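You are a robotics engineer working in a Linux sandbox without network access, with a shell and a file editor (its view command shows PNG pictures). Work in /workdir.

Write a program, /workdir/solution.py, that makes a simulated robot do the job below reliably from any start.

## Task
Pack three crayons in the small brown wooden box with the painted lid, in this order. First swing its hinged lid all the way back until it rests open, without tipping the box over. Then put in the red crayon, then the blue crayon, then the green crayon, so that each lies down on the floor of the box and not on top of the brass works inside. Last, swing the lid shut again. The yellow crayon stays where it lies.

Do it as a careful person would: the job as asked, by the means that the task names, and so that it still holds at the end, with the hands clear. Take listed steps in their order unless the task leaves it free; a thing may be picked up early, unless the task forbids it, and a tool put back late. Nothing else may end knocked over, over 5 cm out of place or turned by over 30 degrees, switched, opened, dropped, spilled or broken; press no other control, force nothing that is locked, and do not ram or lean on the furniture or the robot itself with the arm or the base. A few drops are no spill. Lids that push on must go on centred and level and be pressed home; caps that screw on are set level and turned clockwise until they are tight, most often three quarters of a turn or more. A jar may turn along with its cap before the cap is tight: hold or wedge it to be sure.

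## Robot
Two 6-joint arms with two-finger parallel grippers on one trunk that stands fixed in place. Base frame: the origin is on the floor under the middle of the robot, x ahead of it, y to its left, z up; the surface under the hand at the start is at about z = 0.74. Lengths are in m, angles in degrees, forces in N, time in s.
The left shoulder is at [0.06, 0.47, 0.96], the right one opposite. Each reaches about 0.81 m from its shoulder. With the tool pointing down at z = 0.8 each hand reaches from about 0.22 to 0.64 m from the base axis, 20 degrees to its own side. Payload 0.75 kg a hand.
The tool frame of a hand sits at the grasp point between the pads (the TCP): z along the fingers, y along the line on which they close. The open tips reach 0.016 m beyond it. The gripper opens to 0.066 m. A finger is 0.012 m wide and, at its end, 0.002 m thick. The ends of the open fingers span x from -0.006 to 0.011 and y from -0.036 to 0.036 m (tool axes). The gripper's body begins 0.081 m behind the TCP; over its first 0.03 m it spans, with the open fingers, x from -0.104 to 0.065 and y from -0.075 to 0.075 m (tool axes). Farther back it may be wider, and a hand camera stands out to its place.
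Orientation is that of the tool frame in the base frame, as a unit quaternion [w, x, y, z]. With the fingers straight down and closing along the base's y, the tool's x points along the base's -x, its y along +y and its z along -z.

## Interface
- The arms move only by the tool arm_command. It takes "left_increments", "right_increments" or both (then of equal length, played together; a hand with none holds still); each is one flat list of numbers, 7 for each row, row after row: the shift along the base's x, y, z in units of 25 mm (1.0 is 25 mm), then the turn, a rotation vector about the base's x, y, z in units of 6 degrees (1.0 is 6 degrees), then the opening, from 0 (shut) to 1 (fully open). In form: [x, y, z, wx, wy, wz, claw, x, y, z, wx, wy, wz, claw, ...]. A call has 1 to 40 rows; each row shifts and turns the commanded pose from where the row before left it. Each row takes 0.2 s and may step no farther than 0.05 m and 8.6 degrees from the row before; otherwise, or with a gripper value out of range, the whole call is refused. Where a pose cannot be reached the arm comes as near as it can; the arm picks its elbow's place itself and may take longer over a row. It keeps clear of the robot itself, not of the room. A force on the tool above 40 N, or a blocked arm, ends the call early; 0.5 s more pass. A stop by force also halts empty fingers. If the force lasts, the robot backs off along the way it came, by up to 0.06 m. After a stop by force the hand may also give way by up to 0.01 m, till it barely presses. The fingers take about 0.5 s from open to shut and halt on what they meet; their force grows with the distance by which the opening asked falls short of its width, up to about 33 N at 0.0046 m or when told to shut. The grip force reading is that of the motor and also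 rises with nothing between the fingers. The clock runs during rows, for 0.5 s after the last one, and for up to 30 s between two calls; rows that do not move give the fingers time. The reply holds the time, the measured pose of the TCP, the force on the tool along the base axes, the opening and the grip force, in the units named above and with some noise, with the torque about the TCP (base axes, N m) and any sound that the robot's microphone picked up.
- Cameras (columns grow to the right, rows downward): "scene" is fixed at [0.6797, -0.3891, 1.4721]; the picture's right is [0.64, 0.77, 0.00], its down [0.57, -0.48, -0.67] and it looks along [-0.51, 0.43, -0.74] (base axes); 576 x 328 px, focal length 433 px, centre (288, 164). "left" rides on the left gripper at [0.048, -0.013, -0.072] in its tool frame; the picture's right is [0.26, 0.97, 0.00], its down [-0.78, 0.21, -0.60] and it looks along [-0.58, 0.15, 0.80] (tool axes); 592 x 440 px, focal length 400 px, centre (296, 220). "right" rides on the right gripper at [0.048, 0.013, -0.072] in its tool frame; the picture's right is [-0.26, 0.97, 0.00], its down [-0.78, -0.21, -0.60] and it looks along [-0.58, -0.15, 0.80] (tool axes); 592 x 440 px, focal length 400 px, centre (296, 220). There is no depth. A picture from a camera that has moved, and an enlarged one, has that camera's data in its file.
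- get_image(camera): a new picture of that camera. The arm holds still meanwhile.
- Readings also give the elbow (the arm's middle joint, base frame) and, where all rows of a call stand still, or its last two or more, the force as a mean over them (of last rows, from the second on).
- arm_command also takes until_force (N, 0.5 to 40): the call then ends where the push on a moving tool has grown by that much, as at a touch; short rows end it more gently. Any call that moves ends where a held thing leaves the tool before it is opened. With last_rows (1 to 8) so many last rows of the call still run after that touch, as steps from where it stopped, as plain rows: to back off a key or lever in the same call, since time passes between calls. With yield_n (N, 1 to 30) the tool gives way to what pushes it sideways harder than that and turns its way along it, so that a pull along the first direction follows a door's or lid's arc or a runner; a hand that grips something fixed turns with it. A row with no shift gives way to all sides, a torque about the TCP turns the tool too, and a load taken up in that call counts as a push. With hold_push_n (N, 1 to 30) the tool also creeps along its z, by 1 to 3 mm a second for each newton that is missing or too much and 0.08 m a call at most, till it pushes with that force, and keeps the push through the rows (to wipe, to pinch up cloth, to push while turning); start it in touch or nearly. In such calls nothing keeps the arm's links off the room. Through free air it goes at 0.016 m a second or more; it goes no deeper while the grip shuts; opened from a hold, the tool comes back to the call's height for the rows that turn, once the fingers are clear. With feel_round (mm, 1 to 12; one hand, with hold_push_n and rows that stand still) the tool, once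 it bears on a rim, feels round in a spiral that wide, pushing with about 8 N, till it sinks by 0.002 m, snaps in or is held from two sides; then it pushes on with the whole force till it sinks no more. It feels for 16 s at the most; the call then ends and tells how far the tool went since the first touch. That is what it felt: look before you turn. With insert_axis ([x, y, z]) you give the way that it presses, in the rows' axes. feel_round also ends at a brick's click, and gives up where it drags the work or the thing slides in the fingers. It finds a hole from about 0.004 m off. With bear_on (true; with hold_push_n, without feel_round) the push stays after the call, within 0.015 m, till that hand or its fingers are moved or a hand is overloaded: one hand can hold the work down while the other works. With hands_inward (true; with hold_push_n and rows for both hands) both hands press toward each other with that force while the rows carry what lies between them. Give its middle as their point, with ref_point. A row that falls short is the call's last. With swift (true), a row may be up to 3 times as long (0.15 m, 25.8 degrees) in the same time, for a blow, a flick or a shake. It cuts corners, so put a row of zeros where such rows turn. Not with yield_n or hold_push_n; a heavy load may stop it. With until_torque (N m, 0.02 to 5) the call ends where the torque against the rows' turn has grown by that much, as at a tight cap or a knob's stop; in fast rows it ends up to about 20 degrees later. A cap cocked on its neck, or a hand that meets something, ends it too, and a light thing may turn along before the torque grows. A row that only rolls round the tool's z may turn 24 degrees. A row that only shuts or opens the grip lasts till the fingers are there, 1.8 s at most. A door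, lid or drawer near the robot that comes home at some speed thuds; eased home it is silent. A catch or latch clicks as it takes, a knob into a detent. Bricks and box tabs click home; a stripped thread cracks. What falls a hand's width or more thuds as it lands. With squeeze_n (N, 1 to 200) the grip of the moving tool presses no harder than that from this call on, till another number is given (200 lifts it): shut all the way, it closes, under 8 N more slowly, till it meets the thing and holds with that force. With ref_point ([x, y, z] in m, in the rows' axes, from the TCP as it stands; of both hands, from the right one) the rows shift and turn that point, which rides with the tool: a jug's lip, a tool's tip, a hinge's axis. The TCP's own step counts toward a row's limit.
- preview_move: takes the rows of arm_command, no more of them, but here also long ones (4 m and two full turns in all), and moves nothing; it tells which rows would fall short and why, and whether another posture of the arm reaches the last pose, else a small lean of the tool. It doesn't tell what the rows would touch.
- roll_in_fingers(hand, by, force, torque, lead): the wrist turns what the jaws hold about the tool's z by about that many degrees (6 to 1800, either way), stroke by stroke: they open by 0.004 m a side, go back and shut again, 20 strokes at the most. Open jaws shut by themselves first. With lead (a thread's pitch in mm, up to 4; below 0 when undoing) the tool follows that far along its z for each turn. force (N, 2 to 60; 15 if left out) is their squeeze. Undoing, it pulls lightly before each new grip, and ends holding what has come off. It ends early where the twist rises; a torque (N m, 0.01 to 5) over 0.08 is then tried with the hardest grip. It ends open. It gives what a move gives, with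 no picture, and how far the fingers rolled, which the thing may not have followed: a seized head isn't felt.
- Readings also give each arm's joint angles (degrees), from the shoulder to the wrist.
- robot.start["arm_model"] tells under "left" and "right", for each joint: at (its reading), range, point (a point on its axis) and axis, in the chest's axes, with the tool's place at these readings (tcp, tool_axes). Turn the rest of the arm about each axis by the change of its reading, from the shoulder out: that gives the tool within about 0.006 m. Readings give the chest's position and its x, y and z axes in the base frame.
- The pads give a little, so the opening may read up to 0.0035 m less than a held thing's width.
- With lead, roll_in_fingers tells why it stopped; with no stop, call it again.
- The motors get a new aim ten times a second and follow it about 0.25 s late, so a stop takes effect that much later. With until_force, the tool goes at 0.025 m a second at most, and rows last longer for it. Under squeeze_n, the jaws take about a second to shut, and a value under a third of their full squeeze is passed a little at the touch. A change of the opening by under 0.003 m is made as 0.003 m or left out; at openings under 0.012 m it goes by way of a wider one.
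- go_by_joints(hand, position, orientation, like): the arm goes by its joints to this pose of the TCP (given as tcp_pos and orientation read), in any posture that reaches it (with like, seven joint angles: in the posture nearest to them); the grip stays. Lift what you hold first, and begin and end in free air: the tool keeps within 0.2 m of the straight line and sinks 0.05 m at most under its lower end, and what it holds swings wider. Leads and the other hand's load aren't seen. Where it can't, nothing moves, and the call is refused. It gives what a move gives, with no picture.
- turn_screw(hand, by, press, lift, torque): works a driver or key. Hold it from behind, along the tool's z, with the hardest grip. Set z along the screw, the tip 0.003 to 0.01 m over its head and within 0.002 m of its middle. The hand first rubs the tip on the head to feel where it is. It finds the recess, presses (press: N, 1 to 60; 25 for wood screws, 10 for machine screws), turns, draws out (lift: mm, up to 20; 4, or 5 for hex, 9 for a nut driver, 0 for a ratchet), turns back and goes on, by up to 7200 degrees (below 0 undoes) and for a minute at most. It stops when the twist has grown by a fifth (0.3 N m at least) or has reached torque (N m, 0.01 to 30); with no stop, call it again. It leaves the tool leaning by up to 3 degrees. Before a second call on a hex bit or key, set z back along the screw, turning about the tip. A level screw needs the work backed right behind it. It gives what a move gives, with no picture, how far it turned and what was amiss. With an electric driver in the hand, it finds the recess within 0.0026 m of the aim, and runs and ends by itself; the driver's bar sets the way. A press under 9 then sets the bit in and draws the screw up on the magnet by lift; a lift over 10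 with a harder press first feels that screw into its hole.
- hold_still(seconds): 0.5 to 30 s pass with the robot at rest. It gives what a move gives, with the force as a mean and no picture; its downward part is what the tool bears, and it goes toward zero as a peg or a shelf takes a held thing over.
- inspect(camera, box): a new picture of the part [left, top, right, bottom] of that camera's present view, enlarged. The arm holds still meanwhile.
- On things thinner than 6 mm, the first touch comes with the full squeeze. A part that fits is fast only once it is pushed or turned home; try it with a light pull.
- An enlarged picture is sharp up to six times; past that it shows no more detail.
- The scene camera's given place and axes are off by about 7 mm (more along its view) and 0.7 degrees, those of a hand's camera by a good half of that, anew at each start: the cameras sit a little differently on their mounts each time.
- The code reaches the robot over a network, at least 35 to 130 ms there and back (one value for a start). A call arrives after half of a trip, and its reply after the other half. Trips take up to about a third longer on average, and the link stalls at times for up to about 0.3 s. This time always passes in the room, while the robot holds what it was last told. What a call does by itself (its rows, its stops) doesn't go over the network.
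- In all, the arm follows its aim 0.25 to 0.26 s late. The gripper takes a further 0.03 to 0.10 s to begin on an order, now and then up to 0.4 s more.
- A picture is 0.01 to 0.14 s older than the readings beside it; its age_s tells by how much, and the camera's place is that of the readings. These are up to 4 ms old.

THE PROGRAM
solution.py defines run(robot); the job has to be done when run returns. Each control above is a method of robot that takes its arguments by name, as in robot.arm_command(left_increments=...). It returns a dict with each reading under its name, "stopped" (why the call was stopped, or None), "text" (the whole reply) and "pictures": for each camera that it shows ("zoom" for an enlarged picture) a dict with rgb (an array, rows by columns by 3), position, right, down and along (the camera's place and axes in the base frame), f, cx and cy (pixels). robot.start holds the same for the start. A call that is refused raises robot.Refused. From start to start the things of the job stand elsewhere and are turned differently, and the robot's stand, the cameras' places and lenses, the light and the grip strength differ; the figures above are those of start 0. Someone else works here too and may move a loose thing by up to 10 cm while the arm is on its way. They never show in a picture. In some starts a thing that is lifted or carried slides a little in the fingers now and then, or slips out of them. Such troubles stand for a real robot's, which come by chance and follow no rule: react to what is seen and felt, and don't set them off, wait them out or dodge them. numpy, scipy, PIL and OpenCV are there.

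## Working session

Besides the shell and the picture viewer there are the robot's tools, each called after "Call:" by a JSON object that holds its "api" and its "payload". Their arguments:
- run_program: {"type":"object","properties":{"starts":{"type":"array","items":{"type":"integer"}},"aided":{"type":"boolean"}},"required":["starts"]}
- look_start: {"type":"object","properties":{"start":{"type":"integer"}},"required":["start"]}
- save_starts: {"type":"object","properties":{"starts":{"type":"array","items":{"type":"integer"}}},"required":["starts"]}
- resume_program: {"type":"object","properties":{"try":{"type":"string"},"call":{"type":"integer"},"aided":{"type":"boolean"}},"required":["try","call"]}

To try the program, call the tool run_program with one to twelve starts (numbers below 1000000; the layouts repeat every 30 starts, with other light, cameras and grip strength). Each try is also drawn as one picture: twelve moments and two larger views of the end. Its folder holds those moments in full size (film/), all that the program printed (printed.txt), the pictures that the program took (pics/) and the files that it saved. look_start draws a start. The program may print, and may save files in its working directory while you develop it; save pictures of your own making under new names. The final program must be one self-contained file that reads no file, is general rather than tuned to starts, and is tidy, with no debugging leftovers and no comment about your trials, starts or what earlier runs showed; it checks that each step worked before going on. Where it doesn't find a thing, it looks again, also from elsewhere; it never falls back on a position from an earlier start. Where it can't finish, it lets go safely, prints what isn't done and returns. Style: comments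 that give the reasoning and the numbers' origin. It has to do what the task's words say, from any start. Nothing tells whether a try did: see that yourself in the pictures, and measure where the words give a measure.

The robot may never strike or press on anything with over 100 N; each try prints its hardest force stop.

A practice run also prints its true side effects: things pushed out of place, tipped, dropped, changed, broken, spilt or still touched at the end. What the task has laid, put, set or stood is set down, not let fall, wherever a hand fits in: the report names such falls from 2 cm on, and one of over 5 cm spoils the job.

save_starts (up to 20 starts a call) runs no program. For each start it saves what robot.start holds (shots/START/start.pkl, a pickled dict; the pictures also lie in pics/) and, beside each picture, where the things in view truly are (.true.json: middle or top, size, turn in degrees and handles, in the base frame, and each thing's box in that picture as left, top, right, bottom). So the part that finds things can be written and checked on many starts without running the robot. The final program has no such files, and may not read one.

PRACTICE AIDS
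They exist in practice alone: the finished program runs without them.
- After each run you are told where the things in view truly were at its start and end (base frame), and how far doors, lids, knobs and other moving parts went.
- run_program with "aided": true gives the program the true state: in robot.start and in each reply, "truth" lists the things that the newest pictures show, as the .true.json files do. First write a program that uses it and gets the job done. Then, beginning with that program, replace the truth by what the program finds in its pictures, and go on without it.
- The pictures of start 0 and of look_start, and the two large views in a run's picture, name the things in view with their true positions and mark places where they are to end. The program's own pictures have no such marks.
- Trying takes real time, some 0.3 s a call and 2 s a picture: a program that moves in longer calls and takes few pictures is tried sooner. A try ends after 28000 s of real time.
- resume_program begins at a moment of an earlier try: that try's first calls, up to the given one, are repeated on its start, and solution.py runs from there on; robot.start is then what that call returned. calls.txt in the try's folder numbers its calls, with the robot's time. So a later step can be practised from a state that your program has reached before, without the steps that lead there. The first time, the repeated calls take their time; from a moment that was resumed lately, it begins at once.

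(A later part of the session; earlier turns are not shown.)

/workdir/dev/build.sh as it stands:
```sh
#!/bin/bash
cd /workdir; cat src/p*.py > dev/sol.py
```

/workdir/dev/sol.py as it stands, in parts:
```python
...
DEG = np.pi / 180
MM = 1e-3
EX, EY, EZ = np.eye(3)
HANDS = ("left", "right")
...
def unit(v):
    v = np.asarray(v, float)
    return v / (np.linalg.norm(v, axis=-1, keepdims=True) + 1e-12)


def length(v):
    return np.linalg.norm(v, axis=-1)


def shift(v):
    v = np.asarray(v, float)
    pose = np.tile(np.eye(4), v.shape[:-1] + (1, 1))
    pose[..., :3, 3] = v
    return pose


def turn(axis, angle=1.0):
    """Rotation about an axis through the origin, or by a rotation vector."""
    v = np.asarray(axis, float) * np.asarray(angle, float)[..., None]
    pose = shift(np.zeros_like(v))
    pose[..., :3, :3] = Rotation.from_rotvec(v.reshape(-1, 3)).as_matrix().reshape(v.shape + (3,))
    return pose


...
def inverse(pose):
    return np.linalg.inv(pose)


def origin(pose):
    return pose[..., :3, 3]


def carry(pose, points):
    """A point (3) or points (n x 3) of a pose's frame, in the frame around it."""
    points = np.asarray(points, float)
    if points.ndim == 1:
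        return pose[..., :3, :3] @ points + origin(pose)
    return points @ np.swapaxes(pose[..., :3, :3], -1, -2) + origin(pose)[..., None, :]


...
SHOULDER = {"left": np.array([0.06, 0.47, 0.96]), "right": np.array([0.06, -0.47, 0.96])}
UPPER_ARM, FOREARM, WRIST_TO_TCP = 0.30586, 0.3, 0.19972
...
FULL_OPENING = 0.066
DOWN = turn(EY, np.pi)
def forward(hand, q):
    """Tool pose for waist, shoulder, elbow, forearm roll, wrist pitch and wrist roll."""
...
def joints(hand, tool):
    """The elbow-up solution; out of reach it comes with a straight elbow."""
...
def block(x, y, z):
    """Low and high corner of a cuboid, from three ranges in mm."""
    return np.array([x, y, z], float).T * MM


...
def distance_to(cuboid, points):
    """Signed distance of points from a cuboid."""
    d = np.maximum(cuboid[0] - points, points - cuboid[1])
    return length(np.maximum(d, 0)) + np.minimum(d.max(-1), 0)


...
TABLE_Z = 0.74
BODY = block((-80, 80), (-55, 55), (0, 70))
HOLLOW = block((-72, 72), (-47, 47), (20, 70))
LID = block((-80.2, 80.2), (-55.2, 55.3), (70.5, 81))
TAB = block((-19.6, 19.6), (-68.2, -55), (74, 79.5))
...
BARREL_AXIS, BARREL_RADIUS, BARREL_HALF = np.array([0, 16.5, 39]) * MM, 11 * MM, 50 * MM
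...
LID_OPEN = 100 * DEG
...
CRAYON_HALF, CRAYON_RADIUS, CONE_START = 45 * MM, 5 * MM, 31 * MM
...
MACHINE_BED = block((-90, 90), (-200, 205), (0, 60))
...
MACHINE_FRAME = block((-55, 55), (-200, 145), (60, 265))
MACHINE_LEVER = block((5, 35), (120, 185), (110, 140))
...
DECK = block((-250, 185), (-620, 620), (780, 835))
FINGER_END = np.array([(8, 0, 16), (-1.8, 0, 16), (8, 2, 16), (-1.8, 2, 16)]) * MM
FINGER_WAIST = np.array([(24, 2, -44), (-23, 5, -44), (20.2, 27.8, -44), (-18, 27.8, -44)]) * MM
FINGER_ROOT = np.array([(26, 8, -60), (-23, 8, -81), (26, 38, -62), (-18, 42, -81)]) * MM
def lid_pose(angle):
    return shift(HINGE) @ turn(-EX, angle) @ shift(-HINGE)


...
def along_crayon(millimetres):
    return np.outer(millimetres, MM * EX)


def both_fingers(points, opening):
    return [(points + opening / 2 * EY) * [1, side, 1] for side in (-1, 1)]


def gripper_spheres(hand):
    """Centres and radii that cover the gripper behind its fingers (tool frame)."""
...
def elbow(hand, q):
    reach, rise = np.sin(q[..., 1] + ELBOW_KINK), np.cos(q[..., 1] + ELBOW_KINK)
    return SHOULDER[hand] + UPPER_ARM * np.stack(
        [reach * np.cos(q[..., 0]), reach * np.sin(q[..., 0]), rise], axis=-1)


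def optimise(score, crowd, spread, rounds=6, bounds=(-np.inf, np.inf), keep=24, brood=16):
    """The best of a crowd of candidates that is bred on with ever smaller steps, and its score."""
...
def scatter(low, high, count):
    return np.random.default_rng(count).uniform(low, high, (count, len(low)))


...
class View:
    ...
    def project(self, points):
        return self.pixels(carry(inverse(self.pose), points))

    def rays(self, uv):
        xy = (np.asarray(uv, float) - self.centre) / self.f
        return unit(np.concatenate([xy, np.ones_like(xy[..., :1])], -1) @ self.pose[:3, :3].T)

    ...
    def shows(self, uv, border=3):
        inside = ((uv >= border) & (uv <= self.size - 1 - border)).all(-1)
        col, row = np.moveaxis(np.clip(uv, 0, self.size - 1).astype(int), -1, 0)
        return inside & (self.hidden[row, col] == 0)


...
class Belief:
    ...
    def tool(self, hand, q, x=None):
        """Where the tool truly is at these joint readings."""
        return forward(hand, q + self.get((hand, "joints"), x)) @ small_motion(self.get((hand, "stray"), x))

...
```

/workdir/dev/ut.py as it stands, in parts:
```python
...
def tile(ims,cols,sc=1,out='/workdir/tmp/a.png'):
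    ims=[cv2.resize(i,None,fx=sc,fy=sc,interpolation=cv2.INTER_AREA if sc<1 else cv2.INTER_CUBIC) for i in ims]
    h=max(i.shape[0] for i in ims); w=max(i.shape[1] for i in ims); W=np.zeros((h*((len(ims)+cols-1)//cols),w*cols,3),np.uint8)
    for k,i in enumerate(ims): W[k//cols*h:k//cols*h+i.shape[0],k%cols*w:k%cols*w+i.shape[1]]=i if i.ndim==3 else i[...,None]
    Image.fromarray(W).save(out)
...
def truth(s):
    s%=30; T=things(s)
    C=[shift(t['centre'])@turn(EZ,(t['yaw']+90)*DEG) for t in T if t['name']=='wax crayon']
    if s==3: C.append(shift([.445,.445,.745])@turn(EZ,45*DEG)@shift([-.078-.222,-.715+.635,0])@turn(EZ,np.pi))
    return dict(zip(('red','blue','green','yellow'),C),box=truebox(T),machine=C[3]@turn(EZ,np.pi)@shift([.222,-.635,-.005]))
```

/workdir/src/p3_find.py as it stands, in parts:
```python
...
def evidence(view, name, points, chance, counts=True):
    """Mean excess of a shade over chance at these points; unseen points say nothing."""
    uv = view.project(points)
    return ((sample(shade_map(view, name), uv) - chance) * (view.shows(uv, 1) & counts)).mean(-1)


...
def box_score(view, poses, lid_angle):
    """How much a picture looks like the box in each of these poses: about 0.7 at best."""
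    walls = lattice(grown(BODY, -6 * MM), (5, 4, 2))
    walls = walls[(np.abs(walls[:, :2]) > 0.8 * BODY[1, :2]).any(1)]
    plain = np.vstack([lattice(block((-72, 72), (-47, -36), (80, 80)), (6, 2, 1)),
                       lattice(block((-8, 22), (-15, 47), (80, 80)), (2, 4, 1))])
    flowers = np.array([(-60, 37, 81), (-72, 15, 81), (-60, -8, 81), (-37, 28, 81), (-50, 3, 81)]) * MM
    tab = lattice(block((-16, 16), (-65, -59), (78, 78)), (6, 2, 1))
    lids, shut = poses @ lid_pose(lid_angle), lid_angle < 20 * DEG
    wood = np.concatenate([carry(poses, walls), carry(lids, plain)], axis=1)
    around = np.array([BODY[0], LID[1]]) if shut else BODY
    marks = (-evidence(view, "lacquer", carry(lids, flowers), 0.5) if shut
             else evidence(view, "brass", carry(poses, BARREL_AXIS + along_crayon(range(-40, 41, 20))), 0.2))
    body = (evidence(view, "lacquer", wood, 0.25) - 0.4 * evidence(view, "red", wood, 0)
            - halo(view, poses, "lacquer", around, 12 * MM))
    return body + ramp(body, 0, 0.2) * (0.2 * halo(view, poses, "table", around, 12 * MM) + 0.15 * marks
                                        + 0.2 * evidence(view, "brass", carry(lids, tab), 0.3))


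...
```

View /workdir/tmp/a.png

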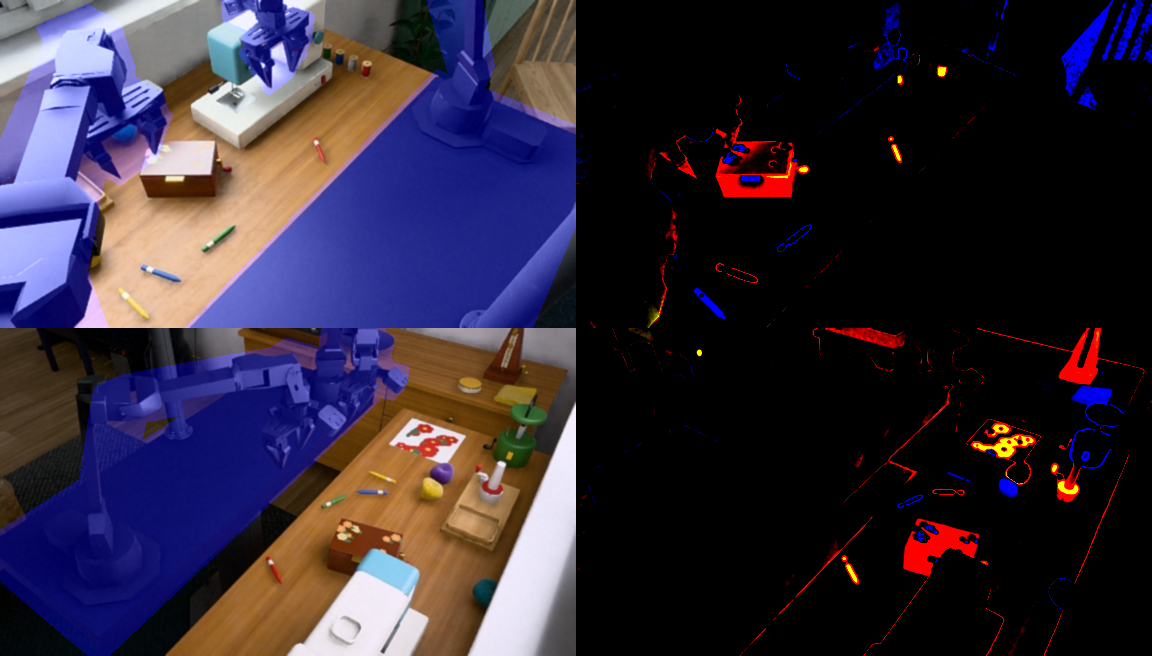

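```bash
cd /workdir && python - <<'E'
s=open('src/p3_find.py').read()
s=s.replace('''    body = (evidence(view, "lacquer", wood, 0.25) - 0.4 * evidence(view, "red", wood, 0)
''','''    body = (evidence(view, "lacquer", wood, 0.25) - 0.4 * evidence(view, "red", wood, 0)
            + 0.3 * evidence(view, "white", carry(lids, plain), 0)   # glare can bleach the whole lid
''')
open('src/p3_find.py','w').write(s)
E
cat > src/p5_plan.py <<'E'


# ---------------------------------------------------------------------------
# Planning. Every limit adds a risk of exp(-room to spare / scale), so a sum of
# risks under about 1 keeps all of them; matters of taste are added to that sum.
# ---------------------------------------------------------------------------

LONGEST_REACH = 0.600   # shoulder to wrist; beyond it the elbow is too straight to steer
JOINT_LOW = np.array([-120, -60, 0, -130, 14, -170]) * DEG
JOINT_HIGH = np.array([120, 68, 165, 130, 123, 170]) * DEG
CLUTTER_Z, TALL_CLUTTER_Z = TABLE_Z + 0.06, TABLE_Z + 0.25   # wool and trays; the lantern
WALL_LINE = block((-76, 76), (-51, 51), (-1000, 1000))
WORKS = block((-50, 50), (-34, 6), (20, 34))
CRANK = block((80, 118), (0, 35), (5, 55))
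FINGER_POINTS = np.vstack([FINGER_END + part * (FINGER_WAIST - FINGER_END)
                           for part in (0, 0.1, 0.2, 0.33, 0.47, 0.63, 0.8, 1)] + [FINGER_ROOT])
PAD_MIDDLE, PAD_HALF, PAD_END = 3.1 * MM, 4.9 * MM, 16 * MM
TAB_OPENING, CRAYON_OPENING, RELEASE_OPENING = 0.060, 0.026, 0.017


def danger(spare, scale):
    """exp(-spare / scale), continued as a straight line once the limit is well passed."""
    x = -np.asarray(spare) / scale
    return np.exp(np.minimum(x, 2)) * (1 + np.maximum(x - 2, 0))


def distance_to_box(points):
    """Distance from the walls, floor, works and crank (box frame)."""
    x, y, z = np.moveaxis(points, -1, 0)
    line = distance_to(WALL_LINE, points)
    wall = np.hypot(line, np.maximum(z - BODY[1, 2] + 4 * MM, 0)) - 4 * MM
    floor = np.where(line < 0, z - HOLLOW[0, 2], 1)
    barrel = np.maximum(np.hypot(y - BARREL_AXIS[1], z - BARREL_AXIS[2]) - BARREL_RADIUS - MM,
                        np.abs(x) - BARREL_HALF)
    return np.minimum.reduce([wall, floor, barrel, distance_to(WORKS, points), distance_to(CRANK, points)])


def distance_to_crayon(pose, points):
    return distance_to(block((-42, 40), (0, 0), (0, 0)), carry(inverse(pose), points)) - CRAYON_RADIUS


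class Room:
    """What an arm must keep clear of: the box, the sewing machine, crayons, and clutter."""

    def __init__(self, box, lid_angle, machine, crayons, spots=()):
        self.box, self.lid_angle, self.machine, self.crayons = box, lid_angle, machine, list(crayons)
        self.spots = np.array([origin(pose)[:2] for pose in [box, *self.crayons, *spots]])

    def risk(self, hand, tools, opening, lid_angle=None, wary=0.0, held=None, low=False):
        """The risk of each tool pose. With lid_angle the fingers hold the tab, with low
        they may go down to the table; wary widens all margins; held is a crayon in the tool."""
        shape = tools.shape[:-2]
        tools = tools.reshape(-1, 4, 4)
        q, wrist = joints(hand, tools), carry(tools, -WRIST_TO_TCP * EZ)
        total = (danger(LONGEST_REACH - length(wrist - SHOULDER[hand]), 7 * MM)
                 + danger(np.minimum(q - JOINT_LOW, JOINT_HIGH - q).min(1), 4 * DEG))
        near = total < 20
        total[~near] += 200
        if near.any():
            angles, wary = (np.broadcast_to(value, shape).ravel()[near] for value in
                            (self.lid_angle if lid_angle is None else lid_angle, wary))
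            spheres = gripper_spheres(hand)
            forearm = np.linspace(wrist[near], elbow(hand, q[near]), 7, axis=1)[:, 1:-1]
            body = np.concatenate([carry(tools[near], spheres[:, :3]), forearm], axis=1)
            fingers = np.vstack(both_fingers(FINGER_POINTS, opening))
            if held is not None:
                fingers = np.vstack([fingers, carry(held, along_crayon([-48, 0, 20, 48]) + CRAYON_RADIUS * EZ)])
            total[near] += np.minimum(200, self._contact_risk(
                carry(tools[near], fingers), body, np.append(spheres[:, 3], [0.04] * 5),
                angles, lid_angle is not None, wary, low))
        return total.reshape(shape)

    def _contact_risk(self, fingers, body, radii, angles, on_tab, wary, low):
        def gaps(frame, distance):
            return (distance(carry(frame, fingers)).min(1) - wary,
                    (distance(carry(frame, body)) - radii).min(1) - wary)

        def from_cuboids(*cuboids):
            return lambda points: np.minimum.reduce([distance_to(c, points) for c in cuboids])

        to_box = inverse(self.box)
        finger_gap, body_gap = gaps(to_box, distance_to_box)
        risk = danger(finger_gap + MM, 2 * MM) + danger(body_gap - 3 * MM, 4 * MM)
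        finger_gap, body_gap = gaps(inverse(lid_pose(angles)) @ to_box, from_cuboids(*[LID, TAB][:2 - on_tab]))
        risk += danger(finger_gap + MM, 1.2 * MM if on_tab else 2 * MM) + danger(body_gap - 3 * MM, 4 * MM)
        risk += danger(np.minimum(*gaps(np.eye(4), from_cuboids(DECK))) - 8 * MM, 5 * MM)
        if self.machine is not None:
            machine = from_cuboids(MACHINE_FRAME, MACHINE_LEVER, MACHINE_BED - 15 * MM * EZ)
            risk += danger(np.minimum(*gaps(inverse(self.machine), machine)) - 12 * MM, 8 * MM)
        lowest = fingers[..., 2].min(1) - wary
        for pose in self.crayons if lowest.min() < CLUTTER_Z else ():
            risk += danger(distance_to_crayon(pose, fingers).min(1) - wary, 2 * MM)
        risk += danger(lowest - (TABLE_Z - 10 * MM if low else TABLE_Z + 15 * MM), 2 * MM)
        # Away from the things of the job nothing was surveyed, so the hand stays high there.
        away = length(body[:, :-5, None, :2] - self.spots).min(-1)
        ceiling = np.clip(CLUTTER_Z - 0.02 + away - 0.22, CLUTTER_Z - 0.02, TALL_CLUTTER_Z)
        return risk + danger((body[:, :-5, 2] - radii[:-5] - ceiling).min(1) - wary, 5 * MM)


def plan(cost, low, high, count=3000, rounds=8, keep=24):
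    """The parameters within these bounds that cost least, and their cost."""
    low, high = np.array(low, float), np.array(high, float)
    best, value = optimise(lambda p: -cost(p), scatter(low, high, count), 0.15 * (high - low),
                           rounds, (low, high), keep, 12)
    return best, -value


def backed_off(tool, by):
    return tool @ shift(-np.multiply.outer(by, EZ))


def plan_route(room, hand, start, goal, opening, held=None):
    """Joint angles along a safe way between two postures, and its risk."""
    steps = np.linspace(0, 1, 21)
    # The straight way in joint space, bent by two humps whose sizes are searched for.
    humps = np.stack([np.interp(steps, [0, 0.25, 0.75, 1], peak) for peak in ([0, 1, 0, 0], [0, 0, 1, 0])], 1)
    ends = origin(forward(hand, [start, goal]))

    def route(p):
        bends = np.zeros((len(p), 2, 6))
        bends[..., [0, 1, 2, 4]] = p.reshape(-1, 2, 4)
        return start + np.outer(steps, goal - start) + humps @ bends

    def risk(p):
        tools = forward(hand, route(p))
        wary = np.minimum(0.25 * length(origin(tools)[..., None, :] - ends).min(-1), 0.025)
        risks = room.risk(hand, tools, opening, wary=wary, held=held)
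        return np.maximum(risks - np.maximum(risks[:, :1] * (1 - steps) ** 3, risks[:, -1:] * steps ** 3), 0).max(1)

    bends = np.zeros(8)
    if risk(bends[None])[0] > 0.3:
        most = np.array([20, 35, 35, 30] * 2) * DEG
        bends, _ = plan(lambda p: risk(p) + 0.3 * length(p), -most, most, 150, 5, 5)
    return route(bends[None])[0], risk(bends[None])[0]


def plan_view(room, hand, lens, points, q, distance=0.22, seen=None, unlike=()):
    """A tool pose whose camera sees these points past its open fingers.

    lens is a view whose pose is the camera's mount; seen(eyes) gives the share of the
    points that shows from there; unlike lists camera places to keep away from.
    """
    middle = points.mean(0)

    def tools(p):
        turned = turn(p[:, :3] * [1, 1, 0]) @ turn(EZ, p[:, 2]) @ DOWN
        aim = origin(lens.pose) + lens.rays(p[:, 3:5] * lens.size) * p[:, 5:]
        return shift(middle) @ turned @ shift(-aim)

    def cost(p):
        poses = tools(p)
        eyes = origin(poses @ lens.pose)
        missed = 1 - lens.shows(lens.project(carry(inverse(poses), points)), 25).mean(1)
        return (room.risk(hand, poses, FULL_OPENING, wary=15 * MM) + 4 * missed
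                + (4 * (1 - seen(eyes)) if seen else 0) + 2 * np.log(p[:, 5] / distance) ** 2
                + sum(danger(length(unit(eyes - middle) - unit(eye - middle)), 0.25) for eye in unlike)
                + 0.06 * length(joints(hand, poses) - q))

    best, value = plan(cost, [-0.9, -0.9, -4, 0.35, 0.15, 0.7 * distance],
                       [0.9, 0.9, 4, 0.65, 0.6, 1.6 * distance], 2000, 6, 12)
    return tools(best[None])[0], value


# The spot on each side of the tab that the pads should cover: near its free end,
# so that the fingertips clear the lid while the tab swivels between them.
TAB_SIDES = np.array([(-20, -65, 76.5), (20, -65, 76.5)]) * MM


def tab_grip(box, flip, p, angles):
    """Tool poses for pitch, roll, yaw and the tab's place on the pads (x, z) at these lid angles."""
    tab = carry(lid_pose(angles), TAB_SIDES.mean(0))
    turned = turn(EX, p[..., 0]) @ turn(EY, p[..., 1]) @ turn(EZ, p[..., 2] + flip * np.pi / 2) @ DOWN
    return box @ shift(tab) @ turned @ shift(-p[..., 3:4] * EX - p[..., 4:5] * EZ)


def plan_swing(room, hand, start, end):
    """How to swing the lid by its tab: tools(box pose, lid angles), and the cost."""
    steps = np.linspace(0, 1, 6)
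    angles = start + (end - start) * steps

    def tools(flip, p, box, at):
        part = np.clip((np.asarray(at) - start) / (end - start), 0, 1)[..., None]
        return tab_grip(box, flip, p[..., :5] * (1 - part) + p[..., 5:] * part, at)

    def cost(flip, p):
        poses = tools(flip, p[:, None], room.box, angles)
        sides = carry(inverse(poses) @ room.box @ lid_pose(angles), TAB_SIDES)
        depth = PAD_END - sides[..., 2]
        on_pad = np.minimum(depth, PAD_HALF + 0.25 * depth - np.abs(sides[..., 0] - PAD_MIDDLE))
        askew = length((sides[..., 0, :] - sides[..., 1, :])[..., ::2]) / (20 * MM)
        ends = np.concatenate([poses[:, ::5], backed_off(poses[:, ::5], 0.035)], axis=1)
        return ((room.risk(hand, poses, 0.042, angles) + danger(on_pad.min(-1) - MM, 1.5 * MM)).max(1)
                + 0.5 * room.risk(hand, ends, TAB_OPENING, np.tile(angles[::5], 2)).max(1)
                + (askew ** 2).mean(1) + 0.03 * (p[:, 0] ** 2 + p[:, 5] ** 2))

    low, high = [-75 * DEG, -35 * DEG, -20 * DEG, 0, -3 * MM], [75 * DEG, 35 * DEG, 20 * DEG, 6 * MM, 13 * MM]
    options = [(*plan(lambda p: cost(flip, p), low * 2, high * 2, 1500, 10, 16), flip) for flip in (-1, 1)]
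    best, value, flip = min(options, key=lambda option: option[1])
    print('   ',hand,flip,round(value,2),(best*([1/DEG]*3+[1000]*2+[1/DEG]*3+[1000]*2)).round()) #DEV
    return lambda box, at: tools(flip, best, box, at), value
E
dev/build.sh; cd dev; cat > t_plan.py <<'E'
from ut import *
for s in eval(sys.argv[1]):
    tr=truth(s); room=Room(tr['box'],0,tr['machine'],[tr[c] for c in('red','blue','green','yellow')]); t=time.time()
    print(s,[round(length((origin(tr['box'])-SHOULDER[h])[:2]),2).item() for h in HANDS])
    for h in HANDS:
        if length((origin(tr['box'])-SHOULDER[h])[:2])<.76: plan_swing(room,h,0,LID_OPEN)
print(time.time()-t)
E
python t_plan.py 'range(30)' | awk '/^ /{printf "%s",$0;next}{printf "\n%s",$0}' | tr -s ' '
```

```text
0 [0.59, 0.64] left -1 0.42 [ -1. -12. 3. 5. 6. -74. -11. 3. 4. 7.] right 1 0.33 [ 7. -8. 3. 0. 9. 48. 1. -2. 4. 12.]
1 [0.67, 0.65] left -1 0.49 [52. 1. -1. 2. 12. 72. 10. 3. 0. 8.] right -1 1.43 [-39. 12. -2. 6. 9. -31. -2. 3. 2. 10.]
2 [0.6, 0.59] left -1 0.28 [-1. -3. 1. 6. 7. 60. -0. 1. 3. 12.] right -1 0.17 [16. -0. 0. 3. 10. 52. -0. -0. 3. 10.]
3 [0.66, 0.86] left -1 1.36 [-12. -33. 10. 6. 1. -74. -8. 3. 5. 8.]
4 [0.55, 0.67] left -1 0.23 [-11. -8. 2. 6. 3. -67. 3. -1. 5. 6.] right -1 0.43 [46. 1. -4. 3. 12. 73. -8. -3. 0. 8.]
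5 [0.59, 0.69] left -1 0.17 [ 6. 1. -0. 4. 9. 44. -0. -0. 3. 11.] right -1 2.82 [-30. 30. -8. 6. 4. -38. 10. -5. 6. 9.]
6 [0.65, 0.64] left -1 1.21 [-40. -10. 2. 6. 6. -65. 9. -3. 6. 3.] right 1 0.29 [20. -0. -0. 4. 11. 70. -2. -0. 3. 10.]
7 [0.65, 0.68] left 1 0.28 [29. -1. 0. 2. 12. 71. 5. 2. 6. 9.] right -1 4.73 [-45. 11. -1. 6. 10. -20. 9. 3. 3. 2.]
8 [0.57, 0.66] left -1 0.24 [-10. -8. 3. 6. 5. -29. 1. -0. 5. 11.] right 1 0.57 [ 19. -11. 6. 0. 9. 58. 4. -4. 4. 10.]
9 [0.72, 0.69] left 1 3.16 [ 21. -14. 5. 4. 5. 75. -1. 1. 4. 13.] right -1 5.18 [14. 23. -0. 6. 8. 71. 34. 19. 1. 2.]
10 [0.72, 0.61] left -1 23.59 [-45. -29. 7. 6. 7. -55. -21. 18. 2. -0.] right 1 1.09 [-5. -3. 0. 3. 12. 46. 2. 1. 6. 7.]
11 [0.56, 0.73] left -1 0.21 [ -1. -8. 2. 5. 7. -27. -1. 3. 4. 11.] right -1 6.18 [32. 1. 2. 1. 10. 75. -4. -0. 5. 13.]
12 [0.66, 0.7] left -1 1.49 [-23. 29. -8. 5. 3. -73. 9. -5. 5. -2.] right -1 8.56 [-50. -9. 3. 6. 13. -43. -5. 1. 4. -3.]
13 [0.78, 0.62] right 1 0.74 [14. -4. 2. 4. 9. 53. -3. 0. 4. 10.]
14 [0.74, 0.65] left 1 344.62 [-67. -10. 2. 6. 12. -17. 4. 1. 3. 6.] right 1 2.47 [-13. -19. 8. 0. 5. 61. -16. 2. 6. 10.]
15 [0.71, 0.7] left 1 1.0 [63. -4. 5. 2. 11. 72. 20. 6. 4. 6.] right -1 8.82 [-42. 27. -7. 6. 7. -0. 35. -13. 3. 5.]
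16 [0.7, 0.69] left -1 7.0 [-39. -26. 6. 5. 7. -54. -14. 7. 1. 6.] right 1 3.36 [ 8. -14. -2. 1. 8. 70. -21. -17. 6. 8.]
17 [0.74, 0.67] left -1 187.61 [-75. -8. 2. 3. 13. -18. -32. 13. 3. 9.] right -1 5.88 [-25. -26. 11. 5. 7. 47. -28. -12. 1. 2.]
18 [0.65, 0.55] left 1 0.2 [19. -0. 0. 3. 11. 71. -1. -0. 5. 9.] right -1 0.16 [-0. 1. -0. 5. 9. 21. 1. 0. 2. 11.]
19 [0.65, 0.64] left 1 0.3 [17. -1. 2. 4. 11. 55. -2. -1. 6. 11.] right -1 1.23 [ -1. 27. -8. 5. -0. -43. 19. -11. 5. 3.]
20 [0.61, 0.61] left -1 0.41 [-32. 0. -0. 6. 8. -40. 0. 2. 2. 12.] right -1 0.95 [ 5. -16. 4. 4. 3. -68. -24. 6. 6. -2.]
21 [0.67, 0.66] left 1 3.18 [ 31. 19. -14. 3. 8. 70. 20. 13. 6. 8.] right -1 1.73 [-46. 2. -2. 6. 11. -22. -4. 10. 4. 11.]
22 [0.52, 0.68] left 1 0.18 [-0. -1. 0. 1. 7. 28. 1. 1. 4. 11.] right 1 2.72 [ 39. 15. -10. 0. 9. 75. 18. 8. 5. 7.]
23 [0.67, 0.69] left 1 3.51 [-44. -0. -0. 1. 12. -53. 24. -8. 1. 7.] right 1 4.83 [-23. -34. 16. 0. 1. 64. -31. -11. 3. 1.]
24 [0.61, 0.68] left 1 0.3 [13. 1. 1. 1. 7. 44. -0. -5. 3. 12.] right -1 3.08 [ -9. 33. -8. 4. 4. -34. 28. -14. 4. 4.]
25 [0.65, 0.74] left -1 1.71 [ 8. 21. -7. 6. 4. -44. 35. -19. 6. -3.] right -1 73.01 [-72. 10. -16. 4. 13. -29. -15. 9. 3. 5.]
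26 [0.56, 0.71] left -1 0.5 [-28. 1. 0. 4. 8. -67. 16. -4. 5. 2.] right -1 12.58 [ -5. -34. 7. 6. 7. 60. -32. -5. 1. 2.]
27 [0.68, 0.59] left -1 5.88 [-44. -16. 3. 5. 10. -73. 0. -4. 3. -3.] right 1 0.35 [ 3. -6. 2. 3. 9. 44. 1. 4. 3. 11.]
28 [0.58, 0.63] left 1 0.4 [-0. 3. -2. 1. 11. 43. 5. 4. 6. 9.] right -1 0.75 [-38. 0. 0. 6. 10. -75. 21. -6. 4. 2.]
29 [0.61, 0.52] left -1 0.45 [22. -3. 1. 4. 10. 69. -3. -1. 2. 11.] right -1 0.17 [-3. -3. 2. 4. 10. 28. 0. 0. 3. 12.]
12.497120141983032
```

```bash
cd /workdir && ls . src dev runs && wc -l src/* && cat dev/build.sh
```

```text
.:
dev
pics
runs
shots
solution.py
src
start0
tmp

dev:
__pycache__
ba0.py
build.sh
exp009.py
fing0.py
lib0.py
mont.py
ov0.py
sol.py
t_col.py
t_col2.py
t_err.py
t_find.py
t_fr.py
t_fr2.py
t_fr3.py
t_fr4.py
t_grip.py
t_m.py
t_plan.py
t_reg0.py
t_shape.py
t_z.py
tile.py
ut.py

runs:
002_start1
004_start15
004_start8
005_start11
005_start22
005_start4
006_start11
006_start28
007_start11
008_start11
009_start11
010_start11
010_start4
011_start11
011_start4
012_start11

src:
p1_geom.py
p2_edges.py
p3_find.py
p4_belief.py
p5_plan.py
  226 src/p1_geom.py
  297 src/p2_edges.py
  145 src/p3_find.py
  121 src/p4_belief.py
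  200 src/p5_plan.py
  989 total
#!/bin/bash
cd /workdir; cat src/p*.py > dev/sol.py
```

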